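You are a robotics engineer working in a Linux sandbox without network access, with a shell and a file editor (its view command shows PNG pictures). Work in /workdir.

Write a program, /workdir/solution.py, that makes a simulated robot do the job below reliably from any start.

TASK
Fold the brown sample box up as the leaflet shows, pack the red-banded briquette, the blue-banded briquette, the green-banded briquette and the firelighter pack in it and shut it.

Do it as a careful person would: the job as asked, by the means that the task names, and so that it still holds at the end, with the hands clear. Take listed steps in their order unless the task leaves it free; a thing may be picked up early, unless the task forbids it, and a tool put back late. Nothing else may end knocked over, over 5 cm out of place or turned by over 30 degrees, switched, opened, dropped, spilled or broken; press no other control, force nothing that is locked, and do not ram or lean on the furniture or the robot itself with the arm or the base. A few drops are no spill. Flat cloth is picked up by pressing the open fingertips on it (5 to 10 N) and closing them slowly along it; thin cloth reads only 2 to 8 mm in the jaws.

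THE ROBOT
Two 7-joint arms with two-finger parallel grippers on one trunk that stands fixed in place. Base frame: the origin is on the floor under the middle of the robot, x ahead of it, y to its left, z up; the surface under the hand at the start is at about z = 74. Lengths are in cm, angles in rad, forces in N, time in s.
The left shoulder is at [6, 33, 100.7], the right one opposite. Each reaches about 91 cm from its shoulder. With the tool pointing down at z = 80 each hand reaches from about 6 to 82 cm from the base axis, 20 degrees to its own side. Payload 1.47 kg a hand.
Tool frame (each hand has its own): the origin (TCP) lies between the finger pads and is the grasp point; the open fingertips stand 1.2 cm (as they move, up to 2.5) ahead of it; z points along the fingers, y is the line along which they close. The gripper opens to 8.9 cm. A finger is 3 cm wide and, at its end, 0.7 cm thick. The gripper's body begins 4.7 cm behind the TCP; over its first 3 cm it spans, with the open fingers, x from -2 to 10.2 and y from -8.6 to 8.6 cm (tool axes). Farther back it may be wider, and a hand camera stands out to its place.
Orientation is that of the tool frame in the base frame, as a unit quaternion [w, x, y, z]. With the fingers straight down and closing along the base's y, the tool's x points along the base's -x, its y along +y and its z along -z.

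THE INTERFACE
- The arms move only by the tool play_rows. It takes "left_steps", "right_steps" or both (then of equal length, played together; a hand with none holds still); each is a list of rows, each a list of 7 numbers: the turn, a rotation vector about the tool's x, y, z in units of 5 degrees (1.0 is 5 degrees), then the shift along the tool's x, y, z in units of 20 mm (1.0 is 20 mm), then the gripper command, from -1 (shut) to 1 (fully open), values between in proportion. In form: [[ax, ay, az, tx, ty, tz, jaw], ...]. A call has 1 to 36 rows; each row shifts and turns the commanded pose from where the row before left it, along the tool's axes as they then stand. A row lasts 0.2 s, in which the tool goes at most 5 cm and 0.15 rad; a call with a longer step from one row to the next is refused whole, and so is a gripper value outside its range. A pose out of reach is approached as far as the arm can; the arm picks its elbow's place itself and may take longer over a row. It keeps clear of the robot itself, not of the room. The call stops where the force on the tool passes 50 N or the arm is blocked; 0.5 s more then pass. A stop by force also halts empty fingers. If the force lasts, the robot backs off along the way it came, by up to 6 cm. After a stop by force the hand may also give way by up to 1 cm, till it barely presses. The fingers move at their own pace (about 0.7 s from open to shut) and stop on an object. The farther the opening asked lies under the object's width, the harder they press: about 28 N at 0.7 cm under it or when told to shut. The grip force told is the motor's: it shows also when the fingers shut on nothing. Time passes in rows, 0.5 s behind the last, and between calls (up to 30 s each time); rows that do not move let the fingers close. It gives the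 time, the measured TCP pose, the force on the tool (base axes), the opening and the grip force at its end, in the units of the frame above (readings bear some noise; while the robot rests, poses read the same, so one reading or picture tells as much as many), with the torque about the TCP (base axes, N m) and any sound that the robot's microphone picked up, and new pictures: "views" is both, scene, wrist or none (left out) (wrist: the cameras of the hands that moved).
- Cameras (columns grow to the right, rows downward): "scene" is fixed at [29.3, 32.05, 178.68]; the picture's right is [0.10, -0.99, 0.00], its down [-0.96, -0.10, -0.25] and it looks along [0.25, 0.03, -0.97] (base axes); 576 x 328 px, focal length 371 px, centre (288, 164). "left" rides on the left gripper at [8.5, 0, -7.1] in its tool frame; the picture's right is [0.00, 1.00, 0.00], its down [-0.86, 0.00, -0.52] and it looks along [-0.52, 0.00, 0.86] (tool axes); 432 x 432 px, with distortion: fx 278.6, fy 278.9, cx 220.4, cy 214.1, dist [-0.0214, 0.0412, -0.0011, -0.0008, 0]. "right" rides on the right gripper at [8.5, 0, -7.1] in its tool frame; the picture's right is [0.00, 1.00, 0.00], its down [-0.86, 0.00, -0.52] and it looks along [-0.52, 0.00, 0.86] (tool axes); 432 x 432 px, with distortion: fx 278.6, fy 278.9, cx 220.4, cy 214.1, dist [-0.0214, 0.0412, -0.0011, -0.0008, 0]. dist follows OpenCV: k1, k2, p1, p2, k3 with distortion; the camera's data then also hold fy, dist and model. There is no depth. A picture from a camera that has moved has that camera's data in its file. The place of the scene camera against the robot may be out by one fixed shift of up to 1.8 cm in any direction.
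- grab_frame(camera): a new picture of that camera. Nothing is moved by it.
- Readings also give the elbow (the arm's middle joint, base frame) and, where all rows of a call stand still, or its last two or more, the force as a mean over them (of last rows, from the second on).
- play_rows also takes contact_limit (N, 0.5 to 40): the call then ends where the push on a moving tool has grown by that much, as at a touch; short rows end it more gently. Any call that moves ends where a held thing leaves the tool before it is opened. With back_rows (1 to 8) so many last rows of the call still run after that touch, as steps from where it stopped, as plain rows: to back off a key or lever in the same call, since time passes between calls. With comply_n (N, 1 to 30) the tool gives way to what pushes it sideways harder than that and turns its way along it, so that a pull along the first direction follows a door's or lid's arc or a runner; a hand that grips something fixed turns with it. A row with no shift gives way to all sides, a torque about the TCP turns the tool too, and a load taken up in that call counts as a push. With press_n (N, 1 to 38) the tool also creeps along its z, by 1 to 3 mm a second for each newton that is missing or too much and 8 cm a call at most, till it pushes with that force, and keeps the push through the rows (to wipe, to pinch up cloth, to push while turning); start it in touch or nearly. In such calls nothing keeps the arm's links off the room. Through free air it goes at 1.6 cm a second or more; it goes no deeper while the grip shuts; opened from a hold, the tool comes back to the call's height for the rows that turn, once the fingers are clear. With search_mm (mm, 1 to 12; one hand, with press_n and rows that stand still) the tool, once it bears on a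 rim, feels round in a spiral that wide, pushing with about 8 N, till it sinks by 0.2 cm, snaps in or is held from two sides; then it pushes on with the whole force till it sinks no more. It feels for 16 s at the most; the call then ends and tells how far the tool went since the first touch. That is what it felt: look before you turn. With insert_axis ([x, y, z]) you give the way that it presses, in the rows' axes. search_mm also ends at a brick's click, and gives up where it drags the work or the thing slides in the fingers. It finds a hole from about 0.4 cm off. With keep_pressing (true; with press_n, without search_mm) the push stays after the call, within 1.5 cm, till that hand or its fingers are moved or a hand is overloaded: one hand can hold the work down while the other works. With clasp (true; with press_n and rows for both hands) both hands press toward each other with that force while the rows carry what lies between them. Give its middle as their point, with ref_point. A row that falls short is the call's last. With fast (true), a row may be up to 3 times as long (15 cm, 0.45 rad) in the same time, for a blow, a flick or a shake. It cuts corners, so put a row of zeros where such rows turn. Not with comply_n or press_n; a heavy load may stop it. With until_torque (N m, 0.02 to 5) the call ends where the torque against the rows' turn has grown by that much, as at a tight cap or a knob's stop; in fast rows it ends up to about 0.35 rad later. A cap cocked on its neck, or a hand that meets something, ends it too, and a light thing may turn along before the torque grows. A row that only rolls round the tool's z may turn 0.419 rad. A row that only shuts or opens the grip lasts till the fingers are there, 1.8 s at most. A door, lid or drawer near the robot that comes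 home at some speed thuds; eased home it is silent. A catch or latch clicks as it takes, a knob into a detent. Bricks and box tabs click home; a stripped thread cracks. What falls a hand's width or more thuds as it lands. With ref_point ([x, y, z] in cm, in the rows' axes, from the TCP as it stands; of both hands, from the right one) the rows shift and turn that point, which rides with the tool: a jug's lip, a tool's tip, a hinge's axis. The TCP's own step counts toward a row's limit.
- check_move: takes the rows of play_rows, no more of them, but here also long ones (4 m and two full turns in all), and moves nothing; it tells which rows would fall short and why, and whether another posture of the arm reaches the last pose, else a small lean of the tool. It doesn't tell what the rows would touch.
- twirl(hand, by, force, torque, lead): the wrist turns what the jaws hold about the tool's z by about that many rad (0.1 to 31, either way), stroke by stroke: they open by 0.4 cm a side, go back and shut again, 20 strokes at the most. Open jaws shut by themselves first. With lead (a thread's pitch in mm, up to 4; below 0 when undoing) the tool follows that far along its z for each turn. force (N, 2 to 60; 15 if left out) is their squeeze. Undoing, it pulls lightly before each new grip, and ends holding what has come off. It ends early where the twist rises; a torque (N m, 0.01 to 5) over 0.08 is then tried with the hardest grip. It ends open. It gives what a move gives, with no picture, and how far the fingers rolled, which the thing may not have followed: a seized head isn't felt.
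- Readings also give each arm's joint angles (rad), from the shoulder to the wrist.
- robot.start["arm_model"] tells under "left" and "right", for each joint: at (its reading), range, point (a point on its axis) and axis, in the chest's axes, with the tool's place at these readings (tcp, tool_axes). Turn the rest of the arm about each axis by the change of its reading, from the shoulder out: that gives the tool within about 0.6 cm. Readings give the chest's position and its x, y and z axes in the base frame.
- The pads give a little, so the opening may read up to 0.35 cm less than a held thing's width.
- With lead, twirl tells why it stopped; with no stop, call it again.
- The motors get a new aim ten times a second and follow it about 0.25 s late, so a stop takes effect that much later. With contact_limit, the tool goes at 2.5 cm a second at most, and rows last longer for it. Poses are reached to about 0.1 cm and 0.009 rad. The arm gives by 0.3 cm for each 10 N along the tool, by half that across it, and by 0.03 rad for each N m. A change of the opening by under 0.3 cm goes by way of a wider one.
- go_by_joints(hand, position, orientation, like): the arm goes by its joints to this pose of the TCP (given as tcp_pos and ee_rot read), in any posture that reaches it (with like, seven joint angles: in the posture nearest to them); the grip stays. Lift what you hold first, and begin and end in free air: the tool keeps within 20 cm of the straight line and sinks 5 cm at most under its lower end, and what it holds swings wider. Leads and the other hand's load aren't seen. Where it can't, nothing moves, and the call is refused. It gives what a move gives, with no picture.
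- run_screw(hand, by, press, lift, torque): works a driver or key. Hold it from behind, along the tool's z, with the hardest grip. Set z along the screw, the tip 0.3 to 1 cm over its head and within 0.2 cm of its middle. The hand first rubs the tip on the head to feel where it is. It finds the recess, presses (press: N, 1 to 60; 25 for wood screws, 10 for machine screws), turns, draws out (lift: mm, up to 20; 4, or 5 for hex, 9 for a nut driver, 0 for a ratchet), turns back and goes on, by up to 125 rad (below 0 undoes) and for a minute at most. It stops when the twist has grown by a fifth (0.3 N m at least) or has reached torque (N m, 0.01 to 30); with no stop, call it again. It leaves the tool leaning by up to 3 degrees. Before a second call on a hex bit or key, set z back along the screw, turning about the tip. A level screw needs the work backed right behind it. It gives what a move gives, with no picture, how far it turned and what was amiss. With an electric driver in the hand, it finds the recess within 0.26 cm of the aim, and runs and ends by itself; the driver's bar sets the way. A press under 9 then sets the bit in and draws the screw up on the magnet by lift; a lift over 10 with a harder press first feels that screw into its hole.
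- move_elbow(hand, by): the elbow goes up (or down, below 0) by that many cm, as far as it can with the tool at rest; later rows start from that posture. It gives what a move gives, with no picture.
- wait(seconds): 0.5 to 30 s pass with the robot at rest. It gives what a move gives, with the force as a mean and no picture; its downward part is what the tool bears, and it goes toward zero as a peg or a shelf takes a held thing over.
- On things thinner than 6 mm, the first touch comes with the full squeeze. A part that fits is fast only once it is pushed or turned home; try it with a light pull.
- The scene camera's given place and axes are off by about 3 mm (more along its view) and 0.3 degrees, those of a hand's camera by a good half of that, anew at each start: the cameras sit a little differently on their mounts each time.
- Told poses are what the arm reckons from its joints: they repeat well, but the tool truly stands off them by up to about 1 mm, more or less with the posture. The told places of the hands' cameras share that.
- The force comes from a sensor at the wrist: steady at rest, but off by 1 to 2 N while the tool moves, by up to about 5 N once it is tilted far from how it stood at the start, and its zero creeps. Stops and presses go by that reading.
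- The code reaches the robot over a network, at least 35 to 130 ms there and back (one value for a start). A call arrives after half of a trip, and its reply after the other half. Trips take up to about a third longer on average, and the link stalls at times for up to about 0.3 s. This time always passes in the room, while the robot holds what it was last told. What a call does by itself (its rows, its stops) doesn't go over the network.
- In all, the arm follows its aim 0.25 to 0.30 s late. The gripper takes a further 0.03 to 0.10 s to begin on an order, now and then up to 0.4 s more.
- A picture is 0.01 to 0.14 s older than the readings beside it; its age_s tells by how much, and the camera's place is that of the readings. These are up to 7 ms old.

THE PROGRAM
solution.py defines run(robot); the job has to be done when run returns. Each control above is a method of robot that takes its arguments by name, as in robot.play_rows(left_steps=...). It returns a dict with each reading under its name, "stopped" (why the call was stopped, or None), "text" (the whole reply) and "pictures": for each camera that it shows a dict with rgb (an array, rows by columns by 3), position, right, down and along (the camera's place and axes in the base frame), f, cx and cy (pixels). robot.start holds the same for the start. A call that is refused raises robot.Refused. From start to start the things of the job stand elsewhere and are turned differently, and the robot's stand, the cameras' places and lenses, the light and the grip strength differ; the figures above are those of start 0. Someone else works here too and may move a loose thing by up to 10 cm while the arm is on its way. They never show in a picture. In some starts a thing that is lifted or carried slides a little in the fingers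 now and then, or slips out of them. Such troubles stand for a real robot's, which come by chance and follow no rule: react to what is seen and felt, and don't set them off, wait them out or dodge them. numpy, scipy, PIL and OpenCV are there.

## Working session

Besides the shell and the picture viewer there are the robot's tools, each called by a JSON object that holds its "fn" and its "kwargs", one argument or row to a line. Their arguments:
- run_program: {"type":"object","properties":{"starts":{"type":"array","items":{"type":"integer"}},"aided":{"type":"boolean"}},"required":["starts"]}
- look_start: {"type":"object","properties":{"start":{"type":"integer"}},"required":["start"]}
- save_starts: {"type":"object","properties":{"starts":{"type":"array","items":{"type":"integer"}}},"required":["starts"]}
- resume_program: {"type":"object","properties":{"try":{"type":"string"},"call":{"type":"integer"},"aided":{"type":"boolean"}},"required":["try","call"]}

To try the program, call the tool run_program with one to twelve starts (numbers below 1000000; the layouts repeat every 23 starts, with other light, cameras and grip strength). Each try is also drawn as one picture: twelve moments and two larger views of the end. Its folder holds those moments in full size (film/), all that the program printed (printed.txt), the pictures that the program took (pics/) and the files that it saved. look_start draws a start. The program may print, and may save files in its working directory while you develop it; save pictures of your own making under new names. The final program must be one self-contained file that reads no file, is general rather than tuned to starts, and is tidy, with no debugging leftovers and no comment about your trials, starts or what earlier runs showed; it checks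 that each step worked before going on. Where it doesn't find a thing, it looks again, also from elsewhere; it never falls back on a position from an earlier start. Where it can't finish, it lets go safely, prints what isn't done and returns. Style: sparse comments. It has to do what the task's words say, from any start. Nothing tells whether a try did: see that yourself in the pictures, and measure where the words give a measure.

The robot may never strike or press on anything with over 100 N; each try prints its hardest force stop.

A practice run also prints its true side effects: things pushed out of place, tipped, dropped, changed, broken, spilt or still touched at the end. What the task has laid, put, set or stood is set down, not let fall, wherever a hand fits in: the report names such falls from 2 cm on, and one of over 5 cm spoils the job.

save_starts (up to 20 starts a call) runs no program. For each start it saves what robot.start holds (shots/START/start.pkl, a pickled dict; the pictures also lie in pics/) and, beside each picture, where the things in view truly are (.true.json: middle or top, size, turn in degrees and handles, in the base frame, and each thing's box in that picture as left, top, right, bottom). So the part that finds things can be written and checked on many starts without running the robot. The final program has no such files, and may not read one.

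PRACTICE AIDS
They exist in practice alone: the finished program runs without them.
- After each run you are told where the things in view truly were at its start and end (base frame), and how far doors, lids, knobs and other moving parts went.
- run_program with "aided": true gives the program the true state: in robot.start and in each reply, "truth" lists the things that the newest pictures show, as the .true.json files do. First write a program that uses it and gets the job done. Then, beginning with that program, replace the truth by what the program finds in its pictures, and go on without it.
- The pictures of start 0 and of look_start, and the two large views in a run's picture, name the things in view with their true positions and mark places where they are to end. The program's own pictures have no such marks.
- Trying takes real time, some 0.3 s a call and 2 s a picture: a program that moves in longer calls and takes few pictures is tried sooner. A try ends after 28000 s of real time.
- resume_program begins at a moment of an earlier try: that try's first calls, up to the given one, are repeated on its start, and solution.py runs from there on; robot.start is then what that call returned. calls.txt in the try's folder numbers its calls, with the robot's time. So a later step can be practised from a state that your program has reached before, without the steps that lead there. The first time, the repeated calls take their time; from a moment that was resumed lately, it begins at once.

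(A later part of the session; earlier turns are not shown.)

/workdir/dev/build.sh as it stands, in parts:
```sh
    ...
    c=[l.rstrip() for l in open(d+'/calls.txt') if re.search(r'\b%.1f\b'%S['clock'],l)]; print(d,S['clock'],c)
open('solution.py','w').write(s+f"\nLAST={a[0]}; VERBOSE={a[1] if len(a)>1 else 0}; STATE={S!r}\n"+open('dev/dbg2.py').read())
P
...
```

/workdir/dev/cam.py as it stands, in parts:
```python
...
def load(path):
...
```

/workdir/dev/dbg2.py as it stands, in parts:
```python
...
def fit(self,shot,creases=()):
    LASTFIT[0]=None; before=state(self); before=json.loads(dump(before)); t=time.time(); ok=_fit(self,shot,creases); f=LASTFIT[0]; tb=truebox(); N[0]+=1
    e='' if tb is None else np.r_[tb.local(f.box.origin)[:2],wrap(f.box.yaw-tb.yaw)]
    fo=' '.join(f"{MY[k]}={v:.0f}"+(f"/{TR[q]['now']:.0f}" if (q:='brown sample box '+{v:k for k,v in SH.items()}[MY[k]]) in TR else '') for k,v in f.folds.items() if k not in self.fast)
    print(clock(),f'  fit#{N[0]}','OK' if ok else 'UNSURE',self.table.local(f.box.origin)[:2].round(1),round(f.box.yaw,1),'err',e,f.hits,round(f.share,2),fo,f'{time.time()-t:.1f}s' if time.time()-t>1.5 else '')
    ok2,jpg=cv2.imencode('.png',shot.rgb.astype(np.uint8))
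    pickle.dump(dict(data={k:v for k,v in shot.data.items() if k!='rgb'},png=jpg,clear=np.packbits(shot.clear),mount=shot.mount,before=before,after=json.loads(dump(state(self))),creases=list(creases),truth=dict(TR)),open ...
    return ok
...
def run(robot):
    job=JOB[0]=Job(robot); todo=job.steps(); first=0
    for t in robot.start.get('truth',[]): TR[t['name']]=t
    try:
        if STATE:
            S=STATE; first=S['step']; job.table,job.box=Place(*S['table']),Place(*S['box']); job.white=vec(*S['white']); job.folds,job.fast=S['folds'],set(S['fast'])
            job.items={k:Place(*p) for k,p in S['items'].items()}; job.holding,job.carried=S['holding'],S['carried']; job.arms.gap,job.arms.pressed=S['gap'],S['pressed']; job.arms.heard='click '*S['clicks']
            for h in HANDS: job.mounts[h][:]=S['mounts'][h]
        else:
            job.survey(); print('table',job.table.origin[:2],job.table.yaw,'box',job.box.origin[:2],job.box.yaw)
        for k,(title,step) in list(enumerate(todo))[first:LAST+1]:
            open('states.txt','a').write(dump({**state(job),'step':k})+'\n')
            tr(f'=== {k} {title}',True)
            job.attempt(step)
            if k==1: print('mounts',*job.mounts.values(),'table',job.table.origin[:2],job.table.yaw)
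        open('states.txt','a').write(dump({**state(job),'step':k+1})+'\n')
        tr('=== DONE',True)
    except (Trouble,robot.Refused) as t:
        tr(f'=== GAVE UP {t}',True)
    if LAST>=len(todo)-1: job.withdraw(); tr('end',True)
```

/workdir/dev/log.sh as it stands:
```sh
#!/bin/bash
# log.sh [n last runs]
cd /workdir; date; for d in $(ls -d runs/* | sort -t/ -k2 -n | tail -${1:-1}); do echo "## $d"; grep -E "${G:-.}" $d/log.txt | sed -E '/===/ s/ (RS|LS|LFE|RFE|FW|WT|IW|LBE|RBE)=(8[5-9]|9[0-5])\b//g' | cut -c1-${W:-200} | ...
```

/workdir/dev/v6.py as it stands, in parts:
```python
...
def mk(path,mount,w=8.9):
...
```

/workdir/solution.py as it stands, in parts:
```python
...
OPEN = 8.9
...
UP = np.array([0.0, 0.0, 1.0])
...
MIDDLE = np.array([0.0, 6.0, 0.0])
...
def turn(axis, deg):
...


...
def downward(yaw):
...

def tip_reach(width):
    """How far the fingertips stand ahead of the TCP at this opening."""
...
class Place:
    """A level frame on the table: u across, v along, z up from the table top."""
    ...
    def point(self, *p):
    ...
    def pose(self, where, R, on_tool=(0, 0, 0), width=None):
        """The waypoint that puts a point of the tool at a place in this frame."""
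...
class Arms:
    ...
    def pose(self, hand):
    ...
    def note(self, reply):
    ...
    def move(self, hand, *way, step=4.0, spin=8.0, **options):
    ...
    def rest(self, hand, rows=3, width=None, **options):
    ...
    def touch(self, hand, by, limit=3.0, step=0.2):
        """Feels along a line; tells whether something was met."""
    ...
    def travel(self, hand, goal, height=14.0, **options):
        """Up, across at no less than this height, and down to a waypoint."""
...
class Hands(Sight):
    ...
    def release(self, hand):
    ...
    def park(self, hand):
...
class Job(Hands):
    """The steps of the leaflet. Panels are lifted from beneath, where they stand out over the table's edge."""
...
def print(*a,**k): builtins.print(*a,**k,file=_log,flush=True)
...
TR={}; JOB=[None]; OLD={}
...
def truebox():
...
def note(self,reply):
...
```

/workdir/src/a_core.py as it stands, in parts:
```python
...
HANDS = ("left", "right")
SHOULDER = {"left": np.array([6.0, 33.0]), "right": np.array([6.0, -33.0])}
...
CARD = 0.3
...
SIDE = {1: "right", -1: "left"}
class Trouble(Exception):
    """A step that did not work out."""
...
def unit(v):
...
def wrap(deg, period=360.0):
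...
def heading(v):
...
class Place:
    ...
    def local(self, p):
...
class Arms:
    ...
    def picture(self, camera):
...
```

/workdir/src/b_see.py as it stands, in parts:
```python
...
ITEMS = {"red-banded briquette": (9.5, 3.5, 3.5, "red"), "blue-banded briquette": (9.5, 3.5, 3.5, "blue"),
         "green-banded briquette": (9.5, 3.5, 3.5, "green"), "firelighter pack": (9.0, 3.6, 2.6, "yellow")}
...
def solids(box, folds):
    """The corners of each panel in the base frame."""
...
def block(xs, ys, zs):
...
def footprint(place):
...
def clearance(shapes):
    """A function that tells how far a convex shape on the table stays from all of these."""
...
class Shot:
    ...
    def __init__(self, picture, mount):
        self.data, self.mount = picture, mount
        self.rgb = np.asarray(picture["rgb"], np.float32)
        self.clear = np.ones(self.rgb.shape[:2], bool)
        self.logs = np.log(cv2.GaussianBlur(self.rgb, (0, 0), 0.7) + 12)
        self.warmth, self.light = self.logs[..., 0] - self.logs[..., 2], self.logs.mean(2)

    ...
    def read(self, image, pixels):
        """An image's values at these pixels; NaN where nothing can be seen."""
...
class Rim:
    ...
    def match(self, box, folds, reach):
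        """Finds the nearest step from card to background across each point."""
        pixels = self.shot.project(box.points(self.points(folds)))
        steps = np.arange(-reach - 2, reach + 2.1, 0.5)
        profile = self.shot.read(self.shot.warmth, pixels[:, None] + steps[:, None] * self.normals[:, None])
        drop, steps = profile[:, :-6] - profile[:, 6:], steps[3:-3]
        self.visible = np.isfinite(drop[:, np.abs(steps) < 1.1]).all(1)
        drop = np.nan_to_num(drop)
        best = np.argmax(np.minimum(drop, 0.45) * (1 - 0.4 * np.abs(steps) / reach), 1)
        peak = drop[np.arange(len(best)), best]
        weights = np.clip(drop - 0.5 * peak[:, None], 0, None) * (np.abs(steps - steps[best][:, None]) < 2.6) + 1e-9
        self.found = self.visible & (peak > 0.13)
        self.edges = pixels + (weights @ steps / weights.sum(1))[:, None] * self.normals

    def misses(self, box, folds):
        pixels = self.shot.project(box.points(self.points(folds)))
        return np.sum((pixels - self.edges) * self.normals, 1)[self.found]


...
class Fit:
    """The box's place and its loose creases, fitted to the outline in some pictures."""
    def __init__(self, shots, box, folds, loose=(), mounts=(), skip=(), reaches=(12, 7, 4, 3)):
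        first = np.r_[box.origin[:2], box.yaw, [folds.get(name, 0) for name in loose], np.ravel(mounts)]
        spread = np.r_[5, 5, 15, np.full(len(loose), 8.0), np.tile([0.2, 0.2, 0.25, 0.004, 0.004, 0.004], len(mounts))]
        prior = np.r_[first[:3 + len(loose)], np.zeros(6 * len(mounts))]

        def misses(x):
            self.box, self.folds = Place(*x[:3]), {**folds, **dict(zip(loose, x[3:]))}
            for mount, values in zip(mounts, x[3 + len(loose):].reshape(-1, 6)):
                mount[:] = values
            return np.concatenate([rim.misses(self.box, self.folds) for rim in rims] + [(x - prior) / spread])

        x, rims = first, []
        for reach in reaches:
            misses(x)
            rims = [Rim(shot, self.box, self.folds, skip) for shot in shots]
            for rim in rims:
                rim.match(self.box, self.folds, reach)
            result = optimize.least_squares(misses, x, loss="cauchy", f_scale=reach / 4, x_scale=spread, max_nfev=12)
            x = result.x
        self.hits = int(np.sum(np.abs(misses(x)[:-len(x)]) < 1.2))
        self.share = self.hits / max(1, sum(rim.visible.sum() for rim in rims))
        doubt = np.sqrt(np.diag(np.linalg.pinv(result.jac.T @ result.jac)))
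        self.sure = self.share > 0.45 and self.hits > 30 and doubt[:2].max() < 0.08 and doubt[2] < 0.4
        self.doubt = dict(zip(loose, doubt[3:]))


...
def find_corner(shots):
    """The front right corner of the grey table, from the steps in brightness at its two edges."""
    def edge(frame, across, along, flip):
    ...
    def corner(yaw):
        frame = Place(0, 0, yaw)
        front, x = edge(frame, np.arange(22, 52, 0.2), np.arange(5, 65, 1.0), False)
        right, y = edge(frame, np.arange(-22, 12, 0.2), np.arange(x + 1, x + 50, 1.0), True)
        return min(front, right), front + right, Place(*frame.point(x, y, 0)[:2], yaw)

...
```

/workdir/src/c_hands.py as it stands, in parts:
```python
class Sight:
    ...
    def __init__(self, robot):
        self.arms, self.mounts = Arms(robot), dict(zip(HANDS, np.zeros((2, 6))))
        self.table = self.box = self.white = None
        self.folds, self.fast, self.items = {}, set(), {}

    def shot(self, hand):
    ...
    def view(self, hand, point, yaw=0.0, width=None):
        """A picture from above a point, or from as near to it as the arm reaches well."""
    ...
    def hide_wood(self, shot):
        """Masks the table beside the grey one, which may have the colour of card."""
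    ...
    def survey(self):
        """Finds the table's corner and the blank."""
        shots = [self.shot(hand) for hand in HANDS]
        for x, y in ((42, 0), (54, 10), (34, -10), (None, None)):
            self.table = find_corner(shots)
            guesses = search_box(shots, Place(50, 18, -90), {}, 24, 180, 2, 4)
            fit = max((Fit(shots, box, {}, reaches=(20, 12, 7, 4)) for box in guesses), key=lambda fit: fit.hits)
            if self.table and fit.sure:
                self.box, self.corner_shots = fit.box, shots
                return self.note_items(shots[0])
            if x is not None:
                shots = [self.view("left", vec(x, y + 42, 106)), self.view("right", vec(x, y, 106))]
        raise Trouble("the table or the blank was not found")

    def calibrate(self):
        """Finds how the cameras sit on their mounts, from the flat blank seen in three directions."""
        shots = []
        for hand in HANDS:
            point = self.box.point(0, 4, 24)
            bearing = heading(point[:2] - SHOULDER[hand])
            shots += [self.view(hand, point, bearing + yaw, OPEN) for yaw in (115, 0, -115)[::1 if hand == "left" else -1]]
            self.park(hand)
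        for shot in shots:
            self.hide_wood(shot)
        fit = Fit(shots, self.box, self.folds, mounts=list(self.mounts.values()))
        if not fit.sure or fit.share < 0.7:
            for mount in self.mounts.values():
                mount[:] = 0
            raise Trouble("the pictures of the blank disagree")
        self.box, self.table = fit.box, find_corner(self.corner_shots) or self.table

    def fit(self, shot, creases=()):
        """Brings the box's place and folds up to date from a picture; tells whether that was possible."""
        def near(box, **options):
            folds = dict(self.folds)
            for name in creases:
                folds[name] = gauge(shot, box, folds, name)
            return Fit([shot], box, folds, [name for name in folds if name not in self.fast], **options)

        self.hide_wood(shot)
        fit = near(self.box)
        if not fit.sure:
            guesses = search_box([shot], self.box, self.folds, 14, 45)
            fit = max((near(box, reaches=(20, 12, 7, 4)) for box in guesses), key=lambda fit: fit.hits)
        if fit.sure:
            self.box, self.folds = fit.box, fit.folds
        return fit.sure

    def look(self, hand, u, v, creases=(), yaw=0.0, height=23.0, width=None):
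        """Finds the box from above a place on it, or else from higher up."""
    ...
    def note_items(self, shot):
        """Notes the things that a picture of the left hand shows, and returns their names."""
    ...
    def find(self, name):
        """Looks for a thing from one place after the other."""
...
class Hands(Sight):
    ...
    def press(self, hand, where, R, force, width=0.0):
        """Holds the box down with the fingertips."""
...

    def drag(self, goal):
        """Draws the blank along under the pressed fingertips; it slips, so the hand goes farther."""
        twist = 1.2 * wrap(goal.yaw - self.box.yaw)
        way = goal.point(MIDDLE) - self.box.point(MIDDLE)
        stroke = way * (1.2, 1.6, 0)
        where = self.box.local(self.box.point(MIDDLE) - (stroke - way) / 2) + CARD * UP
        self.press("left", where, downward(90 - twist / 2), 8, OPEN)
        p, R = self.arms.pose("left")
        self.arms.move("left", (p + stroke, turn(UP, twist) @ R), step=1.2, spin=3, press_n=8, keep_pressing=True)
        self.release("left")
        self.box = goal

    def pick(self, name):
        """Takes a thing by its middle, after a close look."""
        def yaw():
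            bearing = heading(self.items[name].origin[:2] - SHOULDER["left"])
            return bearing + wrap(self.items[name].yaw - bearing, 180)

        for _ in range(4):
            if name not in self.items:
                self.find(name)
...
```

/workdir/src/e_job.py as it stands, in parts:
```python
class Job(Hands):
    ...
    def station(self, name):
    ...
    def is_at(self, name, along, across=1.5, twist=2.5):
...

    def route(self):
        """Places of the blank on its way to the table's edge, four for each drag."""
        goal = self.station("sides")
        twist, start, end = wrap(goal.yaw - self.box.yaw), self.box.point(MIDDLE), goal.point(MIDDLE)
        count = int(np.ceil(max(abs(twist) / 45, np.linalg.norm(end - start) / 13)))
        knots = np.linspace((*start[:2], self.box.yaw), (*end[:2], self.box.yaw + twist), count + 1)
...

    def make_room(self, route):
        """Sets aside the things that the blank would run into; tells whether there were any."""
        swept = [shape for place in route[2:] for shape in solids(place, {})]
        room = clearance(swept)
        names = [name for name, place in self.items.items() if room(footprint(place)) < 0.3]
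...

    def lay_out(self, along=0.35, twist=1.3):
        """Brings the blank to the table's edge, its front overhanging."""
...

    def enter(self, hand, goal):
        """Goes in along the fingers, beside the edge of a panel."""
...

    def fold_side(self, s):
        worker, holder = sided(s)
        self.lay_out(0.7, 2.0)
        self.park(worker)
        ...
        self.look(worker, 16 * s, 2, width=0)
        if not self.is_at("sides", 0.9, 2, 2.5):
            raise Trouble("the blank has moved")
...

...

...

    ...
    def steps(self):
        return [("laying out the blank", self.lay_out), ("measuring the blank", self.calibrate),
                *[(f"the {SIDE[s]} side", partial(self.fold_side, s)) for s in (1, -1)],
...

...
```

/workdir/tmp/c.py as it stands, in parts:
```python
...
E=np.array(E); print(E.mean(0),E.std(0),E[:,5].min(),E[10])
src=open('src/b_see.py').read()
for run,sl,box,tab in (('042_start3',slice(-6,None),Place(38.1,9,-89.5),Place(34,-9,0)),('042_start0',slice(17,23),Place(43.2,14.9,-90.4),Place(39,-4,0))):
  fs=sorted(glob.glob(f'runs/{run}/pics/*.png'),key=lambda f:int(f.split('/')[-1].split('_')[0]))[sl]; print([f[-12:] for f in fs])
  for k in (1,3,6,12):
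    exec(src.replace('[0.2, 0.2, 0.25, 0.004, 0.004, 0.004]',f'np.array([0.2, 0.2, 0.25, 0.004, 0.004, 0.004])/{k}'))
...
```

```bash
cd /workdir && python3 - <<'E'
s=open('src/b_see.py').read()
old=s[s.index("        profile = self.shot.read(self.shot.warmth"):s.index("    def misses(self, box")]
new='''        across = pixels[:, None] + steps[:, None] * self.normals[:, None]
        drop, linear = (profile[:, :-6] - profile[:, 6:] for profile in
                        (self.shot.read(image, across) for image in (self.shot.warmth, self.shot.redness)))
        steps = steps[3:-3]
        self.visible = np.isfinite(drop[:, np.abs(steps) < 1.1]).all(1)
        best = np.argmax(np.minimum(np.nan_to_num(drop), 0.45) * (1 - 0.4 * np.abs(steps) / reach), 1)
        self.found = self.visible & (drop[np.arange(len(best)), best] > 0.13)
        linear = np.nan_to_num(linear) * (np.abs(steps - steps[best][:, None]) < 4.1)
        weights = np.clip(linear - 0.55 * linear.max(1, keepdims=True), 0, None) + 1e-9
        self.edges = pixels + (weights @ steps / weights.sum(1))[:, None] * self.normals

'''
s=s.replace(old,new)
s=s.replace('''        self.rgb = np.asarray(picture["rgb"], np.float32)
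        self.clear = np.ones(self.rgb.shape[:2], bool)
        self.logs = np.log(cv2.GaussianBlur(self.rgb, (0, 0), 0.7) + 12)
''','''        self.rgb = cv2.GaussianBlur(np.asarray(picture["rgb"], np.float32), (0, 0), 0.7)
        self.clear = np.ones(self.rgb.shape[:2], bool)
        self.logs, self.redness = np.log(self.rgb + 12), self.rgb[..., 0] - self.rgb[..., 2]
''')
s=s.replace("steps = np.arange(-reach - 2, reach + 2.1, 0.5)","steps = np.arange(-reach - 3, reach + 3.1, 0.5)")
open('src/b_see.py','w').write(s)
s=open('dev/dbg2.py').read()
s=s.replace("cv2.imencode('.png',shot.rgb.astype(np.uint8))","cv2.imencode('.png',np.asarray(shot.data['rgb'],np.uint8))")
open('dev/dbg2.py','w').write(s)
E
sed -i 's/for k in (1,3,6,12)/for k in (1,4,8)/' tmp/c.py; echo "save([draw(s,f.box,{},1) for s in S],3)" >> tmp/c.py; python3 tmp/c.py
```

```text
[-0.02 -0.02 -0.02 -0.03  0.04  0.81  1.  ] [0.2  0.15 0.14 0.21 0.26 0.13 0.  ] 0.48739495798319327 [-0.04 -0.24 -0.22  0.09  0.3   0.76  1.  ]
['832_left.png', '835_left.png', '838_left.png', '43_right.png', '46_right.png', '52_right.png']
1 [-0.11 -0.02] -0.23 784 0.89 True [ 0.18  0.43 -0.16 -0.    0.   -0.   -0.    0.04  0.39 -0.01 -0.    0.01]
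     [[-0.1, -0.02], [-0.12, -0.03], [-0.05, -0.03], [-0.18, -0.02], [-0.15, 0.01], [-0.09, -0.0]]
4 [-0.11 -0.02] -0.15 772 0.88 True [ 0.07  0.42 -0.16 -0.    0.    0.    0.01  0.01  0.39 -0.01 -0.    0.01]
     [[-0.09, -0.02], [-0.14, -0.03], [-0.06, -0.05], [-0.17, -0.02], [-0.16, 0.01], [-0.09, -0.01]]
8 [-0.12 -0.02] -0.15 773 0.88 True [ 0.05  0.41 -0.16 -0.    0.   -0.    0.01  0.    0.39 -0.01 -0.    0.01]
     [[-0.08, -0.02], [-0.14, -0.03], [-0.06, -0.05], [-0.16, -0.02], [-0.16, 0.01], [-0.09, -0.01]]
['120_left.png', '124_left.png', '127_left.png', '32_right.png', '36_right.png', '41_right.png']
1 [-0.11  0.02] 0.15 723 0.81 True [ 0.09 -0.   -0.31 -0.   -0.    0.   -0.01 -0.03 -0.12  0.    0.   -0.  ]
     [[-0.05, 0.08], [-0.07, 0.04], [0.01, 0.05], [-0.35, -0.0], [-0.41, 0.01], [-0.16, 0.01]]
4 [-0.11  0.02] 0.15 721 0.81 True [ 0.13 -0.01 -0.31 -0.   -0.    0.   -0.01  0.   -0.11  0.    0.   -0.  ]
     [[-0.06, 0.08], [-0.07, 0.04], [0.01, 0.05], [-0.36, -0.0], [-0.4, 0.01], [-0.18, 0.01]]
8 [-0.12  0.02] 0.16 722 0.8 True [ 0.01 -0.   -0.32 -0.   -0.    0.   -0.    0.01 -0.11  0.    0.   -0.  ]
     [[-0.03, 0.07], [-0.09, 0.04], [-0.01, 0.05], [-0.36, -0.0], [-0.4, 0.01], [-0.18, 0.01]]
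```

```bash
cd /workdir && cat > dev/g1.py <<'E'

def run(robot):
    job=JOB[0]=Job(robot); a=job.arms; a.note(robot.wait(seconds=.5)); job.table=Place(34,-9,0)
    def tb():
        a.rest('left',1,**o) if o else None
        return truebox()
    o={}
    for t in robot.start.get('truth',[]): TR[t['name']]=t
    job.park('right')
    for yaw,force,w,tilt in ((0,8,OPEN,0),(90,8,OPEN,0),(0,20,OPEN,0),(0,3,OPEN,0),(0,8,0,0),(0,8,4,0),(0,8,OPEN,20),(0,8,OPEN,-20)):
        job.box=truebox(); R=turn((0,1,0),tilt)@downward(yaw)
        job.release('left'); a.travel('left',job.box.pose((0,6,2.2),R,(0,0,tip_reach(w)),w),8); a.touch('left',-2.5*UP); job.holding['left']='press'
        o=dict(press_n=force,keep_pressing=True,insert_axis=(R.T@-UP).tolist()); a.rest('left',7,**o); out=[]
        for d in ((-5,0,0),(5,0,0),(0,-5,0),(0,5,0)):
            b0=tb(); p,R=a.pose('left'); a.move('left',(p+d,R),step=1.2,**o); b1=tb()
            out.append(f"{(b1.point(MIDDLE)-b0.point(MIDDLE))@d/((a.pose('left')[0]-p)@d):.2f}")
        b0=tb(); p,R=a.pose('left'); a.move('left',(p,turn(UP,20)@R),spin=3,**o); b1=tb()
        print(yaw,force,w,tilt,*out,'twist',b1.yaw-b0.yaw,a.force('left'))
    job.release('left')
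E
dev/build.sh 1 0; cat dev/g1.py >> solution.py
```

```text
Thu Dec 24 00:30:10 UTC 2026
```

{"fn": "run_program", "kwargs": {
  "starts": [5],
  "aided": true
}}

```text
start 5: the program crashed; ended at 83 s after 55 calls; force stops 1, the hardest at 50 N; side effects: sample box is still touched; sample box back is still touched; picture: runs/043_start5/film.png
truly, at the start (base frame, cm): brown sample box middle [53.7, 6.8, 74.1], turned -96.0 degrees; red-banded briquette middle [41.2, 46.7, 75.7], turned 137.0 degrees; brown sample box inside top [53.8, 6.8, 74.3], turned -96.0 degrees; blue-banded briquette middle [70.8, 41.6, 75.7], turned -82.0 degrees; green-banded briquette middle [52.3, 36.7, 75.7], turned 144.0 degrees; firelighter pack middle [62.9, 47.1, 75.3], turned -75.0 degrees; brown sample box front wall middle [43.8, 7.8, 74.1], turned to -0.0 degrees (shut 90.0, open 0.0); brown sample box wall top middle [41.1, 8.1, 74.1], turned to -0.0 degrees (shut 90.0, open 0.0); brown sample box inner wall middle [38.3, 8.3, 74.1], turned to -0.0 degrees (shut 90.0, open 0.0); brown sample box right front ear middle [42.5, -4.7, 74.1], turned to -0.0 degrees (shut 90.0, open 0.0); brown sample box right side middle [52.4, -5.7, 74.1], turned to 0.0 degrees (shut 90.0, open 0.0); brown sample box left front ear middle [45.0, 20.3, 74.1], turned to -0.0 degrees (shut 90.0, open 0.0); brown sample box left side middle [54.9, 19.4, 74.1], turned to 0.0 degrees (shut 90.0, open 0.0); brown sample box back wall middle [63.5, 5.8, 74.1], turned to -0.0 degrees (shut 90.0, open 0.0); brown sample box right back ear middle [62.2, -6.7, 74.1], turned to 0.0 degrees (shut 90.0, open 0.0); brown sample box left back ear middle [64.7, 18.4, 74.1],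 turned to 0.0 degrees (shut 90.0, open 0.0)
truly, at the end (base frame, cm): brown sample box middle [50.9, 5.9, 74.1], turned -96.0 degrees; red-banded briquette middle [41.2, 46.7, 75.7], turned 137.0 degrees; brown sample box inside top [51.0, 5.9, 74.3], turned -96.0 degrees; blue-banded briquette middle [70.8, 41.6, 75.7], turned -82.0 degrees; green-banded briquette middle [52.3, 36.7, 75.7], turned 144.0 degrees; firelighter pack middle [62.9, 47.1, 75.3], turned -75.0 degrees; brown sample box back wall middle [60.7, 4.9, 74.2], turned to 0.1 degrees (shut 90.0, open 0.0); brown sample box right back ear middle [59.4, -7.6, 74.2], turned to 0.6 degrees (shut 90.0, open 0.0); brown sample box left back ear middle [61.9, 17.5, 74.2], turned to 0.9 degrees (shut 90.0, open 0.0); brown sample box lid middle [70.0, 4.0, 74.2], turned to -0.1 degrees (shut 90.0, open 0.0); brown sample box right side middle [49.6, -6.6, 74.2], turned to 1.0 degrees (shut 90.0, open 0.0); brown sample box left side middle [52.1, 18.5, 74.2], turned to 0.7 degrees (shut 90.0, open 0.0); brown sample box front wall middle [41.0, 6.9, 74.2], turned to 0.2 degrees (shut 90.0, open 0.0); brown sample box right lid wing middle [69.1, -7.5, 74.2], turned to 0.3 degrees (shut 90.0, open 0.0); brown sample box left lid wing middle [71.5, 15.5, 74.2], turned to 0.3 degrees (shut 90.0, open 0.0); brown sample box wall top middle [38.3, 7.2, 74.2], turned to 0.0 degrees (shut 90.0, open 0.0)
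truly, parts that move: brown sample box front wall turns from 90 (shut) to 0 (open) degrees: -0 at the start, -0 to 0.2 on the way, 0.2 at the end; brown sample box wall top turns from 90 (shut) to 0 (open) degrees: -0 at the start, -0 to -0 on the way, 0 at the end; brown sample box inner wall turns from 90 (shut) to 0 (open) degrees: -0 at the start, -0 to -0 on the way, -0 at the end; brown sample box right front ear turns from 90 (shut) to 0 (open) degrees: -0 at the start, -0 to -0 on the way, -0 at the end; brown sample box right side turns from 90 (shut) to 0 (open) degrees: 0 at the start, 0 to 1 on the way, 1 at the end; brown sample box left front ear turns from 90 (shut) to 0 (open) degrees: -0 at the start, -0 to -0 on the way, -0 at the end; brown sample box left side turns from 90 (shut) to 0 (open) degrees: 0 at the start, 0 to 0.7 on the way, 0.7 at the end; brown sample box back wall turns from 90 (shut) to 0 (open) degrees: -0 at the start, -0 to 0.2 on the way, 0.1 at the end
Traceback (most recent call last):
  File "solution.py", line 1379, in run
    b0=tb(); p,R=a.pose('left'); a.move('left',(p+d,R),step=1.2,**o); b1=tb()
                                 ~~~~~~^^^^^^^^^^^^^^^^^^^^^^^^^^^^^
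  File "solution.py", line 180, in move
    raise Trouble(stopped)
<run_path>.Trouble: stopped in row 3 (left hand): the force on the tool passed its limit at 50 N (the readings are from after the stop); the commanded pose is now the measured one
```

```bash
cd /workdir && G='twist|Error|SHORT' dev/log.sh 1
```

```text
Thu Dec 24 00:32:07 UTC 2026
## runs/043_start5
0 8 8.9 0 0.81 0.85 0.62 0.67 twist 1.0 [0.5 1.2 8.2]
90 8 8.9 0 0.59 0.57 0.70 0.73 twist 0.0 [ 0.9 -1.2  7.6]
    raise Trouble(stopped)
<run_path>.Trouble: stopped in row 3 (left hand): the force on the tool passed its limit at 50 N (the readings are from after the stop); the commanded pose is now the measured one
```

```bash
cd /workdir
python3 - <<'E'
s=open('src/c_hands.py').read()
old=s[s.index("    def drag(self, goal):"):s.index("    def pick(self, name):")]
new='''    def drag(self, where, goal):
        """Draws a point of the blank along under the pressed fingertips; it slips, so the hand goes farther."""
        way, twist = goal.point(where) - self.box.point(where), goal.yaw - self.box.yaw
        stroke, bearing = 1.25 * way + 0.3 * unit(way), heading(self.box.point(where)[:2] - SHOULDER["left"])
        R = downward(bearing + wrap(heading(way) - bearing, 180) - twist / 2)
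        self.press("left", self.box.local(self.box.point(where) - (stroke - way) / 2) + CARD * UP, R, 8, OPEN)
        p, R = self.arms.pose("left")
        self.arms.move("left", (p + stroke, turn(UP, twist) @ R), step=1.2, spin=3, press_n=8, keep_pressing=True)
        self.release("left")
        self.box = goal

'''
s=s.replace(old,new)
old=s[s.index("    def calibrate(self):"):s.index("    def fit(self, shot")]
new='''    def calibrate(self, hand):
        """Finds how a camera sits on its mount, from the flat blank seen in three directions."""
        point, mount = self.box.point(0, 4, 24), self.mounts[hand]
        bearing = heading(point[:2] - SHOULDER[hand])
        shots = [self.view(hand, point, bearing + yaw, OPEN) for yaw in (115, 0, -115)]
        for shot in shots:
            self.hide_wood(shot)
        fit = Fit(shots, self.box, {}, mounts=[mount])
        if fit.share < 0.6 or np.abs(mount).max() > 0.9:
            mount[:] = 0
            raise Trouble("the pictures of the blank disagree")
        self.box, self.table = fit.box, find_corner(self.corner_shots) or self.table

'''
s=s.replace(old,new)
s=s.replace('''            if self.table and fit.sure:
                self.box, self.corner_shots = fit.box, shots
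                return self.note_items(shots[0])
''','''            if self.table and fit.hits > 50 and fit.share > 0.3:
                self.box, self.corner_shots = fit.box, shots
                self.note_items(shots[0])
                return
''')
s=s.replace("self.table = self.box = self.white = None","self.table = self.box = self.white = self.corner_shots = None")
open('src/c_hands.py','w').write(s)

s=open('src/e_job.py').read()
old=s[s.index("    def route(self):"):s.index("    def make_room")]
new='''    def overhangs(self, box, slack=0.0):
        """Whether the front corners of both sides stand out over the table's edge as they should."""
        corners = [self.table.local(box.point(15 * s, -7, 0)) for s in SIDE]
        return abs(self.table.local(box.origin)[1] - 18.5) < 1.5 + slack and all(
            abs(corner[0] + 3.1) < 0.6 + slack for corner in corners) and abs(wrap(box.yaw - self.table.yaw + 90)) < 10

    def next_drag(self, box):
        """The point to draw and the place that the blank will reach: drawn off its middle, it turns."""
        goal = self.station("sides")
        twist, middle = wrap(goal.yaw - box.yaw), box.point(MIDDLE)
        shift = (self.table.point(14, 25, 0) if abs(twist) > 45 else goal.point(MIDDLE)) - middle
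        shift, spin = shift * min(1, 12 / np.linalg.norm(shift)), np.radians(np.clip(twist, -32, 32))
        plans = []
        for where in block((-4, 0, 4), range(-8, 23, 2), (0,)):
            lever = np.cross(UP, box.way(where - MIDDLE)) / 14 ** 2
            move = shift + lever * 35 ** 2 * (spin - lever @ shift) / (1 + 35 ** 2 * lever @ lever)
            yaw = box.yaw + np.degrees(lever @ move)
            place = Place(*(middle + move - turn(UP, yaw) @ MIDDLE)[:2], yaw)
            ends = box.point(where), place.point(where)
            if all(self.table.local(p)[0] > 7.5 and np.linalg.norm(p[:2] - SHOULDER["left"]) < 67 for p in ends):
                cost = np.sum((move - shift) ** 2) + (35 * (lever @ move - spin)) ** 2 + np.linalg.norm(lever)
                plans.append((cost, where, place))
        if not plans:
            raise Trouble("the blank is out of reach")
        return min(plans, key=lambda plan: plan[0])[1:]

    def route(self):
        """Places of the blank on its way to the table's edge."""
        places = [self.box]
        while len(places) < 40 and not self.overhangs(places[-1]):
            a, b = places[-1], self.next_drag(places[-1])[1]
            places += [Place(*p) for p in np.linspace((*a.origin[:2], a.yaw), (*b.origin[:2], b.yaw), 4)[1:]]
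        return places

'''
s=s.replace(old,new)
s=s.replace('''    def make_room(self, route):
        """Sets aside the things that the blank would run into; tells whether there were any."""
        swept = [shape for place in route[2:] for shape in solids(place, {})]
''','''    def make_room(self):
        """Sets aside the things that the blank would run into; tells whether there were any."""
        for name in ITEMS:
            if name not in self.items:
                self.find(name)
        swept = [shape for place in self.route()[2:] for shape in solids(place, {})]
''')
old=s[s.index("    def lay_out(self"):s.index("    def enter(self")]
new='''    def lay_out(self, slack=0.0):
        """Brings the blank to the table's edge, its front overhanging."""
        for _ in range(16):
            if self.overhangs(self.box, slack):
                return
            self.park("right")
            if not self.make_room():
                self.drag(*self.next_drag(self.box))
            self.look("left", 0, 5, height=26)
        raise Trouble("the blank does not follow the fingers")

    def measure(self, hand):
        self.lay_out(1.0)
        self.park(next(other for other in HANDS if other != hand))
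        self.calibrate(hand)

'''
s=s.replace(old,new)
s=s.replace('self.lay_out(0.7, 2.0)','self.lay_out(0.3)').replace('if not self.is_at("sides", 0.9, 2, 2.5):','if not self.overhangs(self.box, 0.6):')
s=s.replace('("measuring the blank", self.calibrate),','*[("measuring the blank", partial(self.measure, hand)) for hand in HANDS],')
open('src/e_job.py','w').write(s)

s=open('src/b_see.py').read()
s=s.replace("np.tile([0.2, 0.2, 0.25, 0.004, 0.004, 0.004], len(mounts))","np.tile([0.05, 0.05, 0.07, 0.001, 0.001, 0.001], len(mounts))")
s=s.replace("return min(front, right), front + right, Place","return min(front, right), (front + right) * (1 - 0.05 * abs(yaw) ** 0.5), Place")
open('src/b_see.py','w').write(s)
s=open('dev/dbg2.py').read()
s=s.replace("if k==1: print('mounts'","if k==2: print('mounts'")
open('dev/dbg2.py','w').write(s)
E
cat > tmp/c.py <<'E'
exec(open('dev/v6.py').read())
L=pickle.load(open('tmp/lay.pkl','rb')); import time
for i,(c,o,yaw,its) in L.items():
    j=Job.__new__(Job); j.table=Place(*c,0); j.box=Place(*o,yaw); t=time.time(); r=j.route()
    room=clearance([s for p in r[2:] for s in solids(p,{})])
    S=[mk(f'shots/{i}/pics/000_{h}.png',np.zeros(6)) for h in HANDS]; T=find_corner(S)
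    P=np.concatenate([s for p in r for s in solids(p,{})]); Q=j.table.local(P); sh=Q[Q[:,0]>15][:,1].min()
    print(i,T.origin[:2].round(1),T.yaw,len(r)//3,[round(room(footprint(Place(*k[0],k[1]))),1) for k in its],'minY',round(sh,1),'minX',round(Q[:,0].min()),*[f"{j.table.local(p.point(MIDDLE))[:2].round()}{p.yaw:.0f}" for p in r[3::3]] if i in(10,3,8) else [])
E
python3 tmp/c.py | sed 's/np.float64//g'
```

```text
0 [38.8 -3.7] 0.0 1 [(2.2), (12.0), (4.8), (13.1)] minY 4.2 minX -14
1 [33.8 -8.9] 0.0 1 [(4.4), (11.9), (12.9), (9.4)] minY 4.6 minX -14
2 [33.6 -4. ] 0.0 2 [(8.6), (9.2), (3.4), (11.0)] minY 3.1 minX -14
3 [33.8 -9. ] 0.0 2 [(10.9), (22.1), (1.8), (0.0)] minY 0.5 minX -14 [16. 21.]-89 [10. 18.]-90
4 [34. -9.] 0.0 2 [(3.4), (16.0), (5.5), (13.8)] minY -5.2 minX -14
5 [33.2 -9.2] 0.0 2 [(17.4), (14.2), (8.2), (19.0)] minY -0.0 minX -14
6 [34.  -3.6] 0.0 2 [(0.0), (17.9), (25.4), (6.1)] minY -1.8 minX -14
7 [33.3  1.1] 0.0 2 [(18.0), (10.3), (5.8), (15.8)] minY 1.3 minX -14
8 [34.3 -4. ] 0.0 3 [(6.2), (14.0), (22.0), (9.0)] minY -7.7 minX -16 [ 9. 18.]-103 [11. 20.]-91 [10. 18.]-90
9 [34.  -8.9] 0.0 2 [(6.6), (22.6), (5.0), (10.7)] minY -8.2 minX -14
10 [33.8  0.8] 0.0 7 [(6.8), (0.0), (0.0), (2.5)] minY -3.7 minX -14 [14. 25.]134 [ 8. 28.]162 [15. 25.]193 [20. 28.]221 [13. 17.]240 [11. 24.]267 [10. 19.]270
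11 [38.8 -3.9] 0.0 2 [(5.2), (14.4), (5.0), (24.0)] minY 2.2 minX -14
12 [33.8  1.2] 0.0 2 [(4.2), (17.6), (12.3), (21.7)] minY -2.6 minX -14
13 [33.7 -9.1] 0.0 2 [(2.2), (4.4), (20.0), (14.2)] minY -1.0 minX -14
14 [38.7 -3.9] 0.0 3 [(0.0), (6.0), (20.4), (2.0)] minY -3.4 minX -19
15 [33.3 -9.2] 0.0 3 [(11.8), (0.0), (5.0), (0.0)] minY -6.8 minX -17
16 [33.6 -8.8] 0.0 2 [(2.0), (20.0), (15.8), (9.2)] minY 0.3 minX -14
17 [34. -4.] 0.0 2 [(3.0), (18.5), (3.8), (13.1)] minY 2.2 minX -14
18 [34.  -8.8] 0.0 2 [(17.8), (5.6), (12.2), (5.5)] minY -3.4 minX -14
19 [33.6 -9.2] 0.0 2 [(3.2), (25.3), (8.8), (17.5)] minY -1.1 minX -14
20 [33.8 -9. ] 0.0 2 [(20.8), (5.0), (5.6), (20.6)] minY -0.4 minX -14
21 [33.8 -9. ] 0.0 3 [(3.7), (11.0), (1.6), (12.6)] minY -3.0 minX -18
22 [33.1  1. ] 0.0 2 [(9.6), (14.7), (5.7), (4.4)] minY 1.6 minX -14
```

```bash
cd /workdir && ls && ls src dev && wc -l src/*
```

```text
__pycache__
dev
pics
runs
shots
solution.py
src
start0
tab.py
tab2.py
tmp
dev:
b.sh
build.sh
cam.py
col.py
dbg.py
dbg2.py
e1.py
e10.py
e11.py
e12.py
e13.py
e14.py
e15.py
e16.py
e2.py
e20.py
e21.py
e22.py
e23.py
e3.py
e4.py
e5.py
e6.py
e7.py
e8.py
e9.py
f1.py
f2.py
f3.py
f3_ok.py
final.sh
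g1.py
ik1.py
ik2.py
kin.py
log.sh
mont.py
v0.py
v1.py
v2.py
v3.py
v4.py
v5.py
v6.py
xlib.py

src:
a_core.py
b_see.py
c_hands.py
d_fold.py
e_job.py
  263 src/a_core.py
  326 src/b_see.py
  245 src/c_hands.py
   25 src/d_fold.py
  430 src/e_job.py
 1289 total
```

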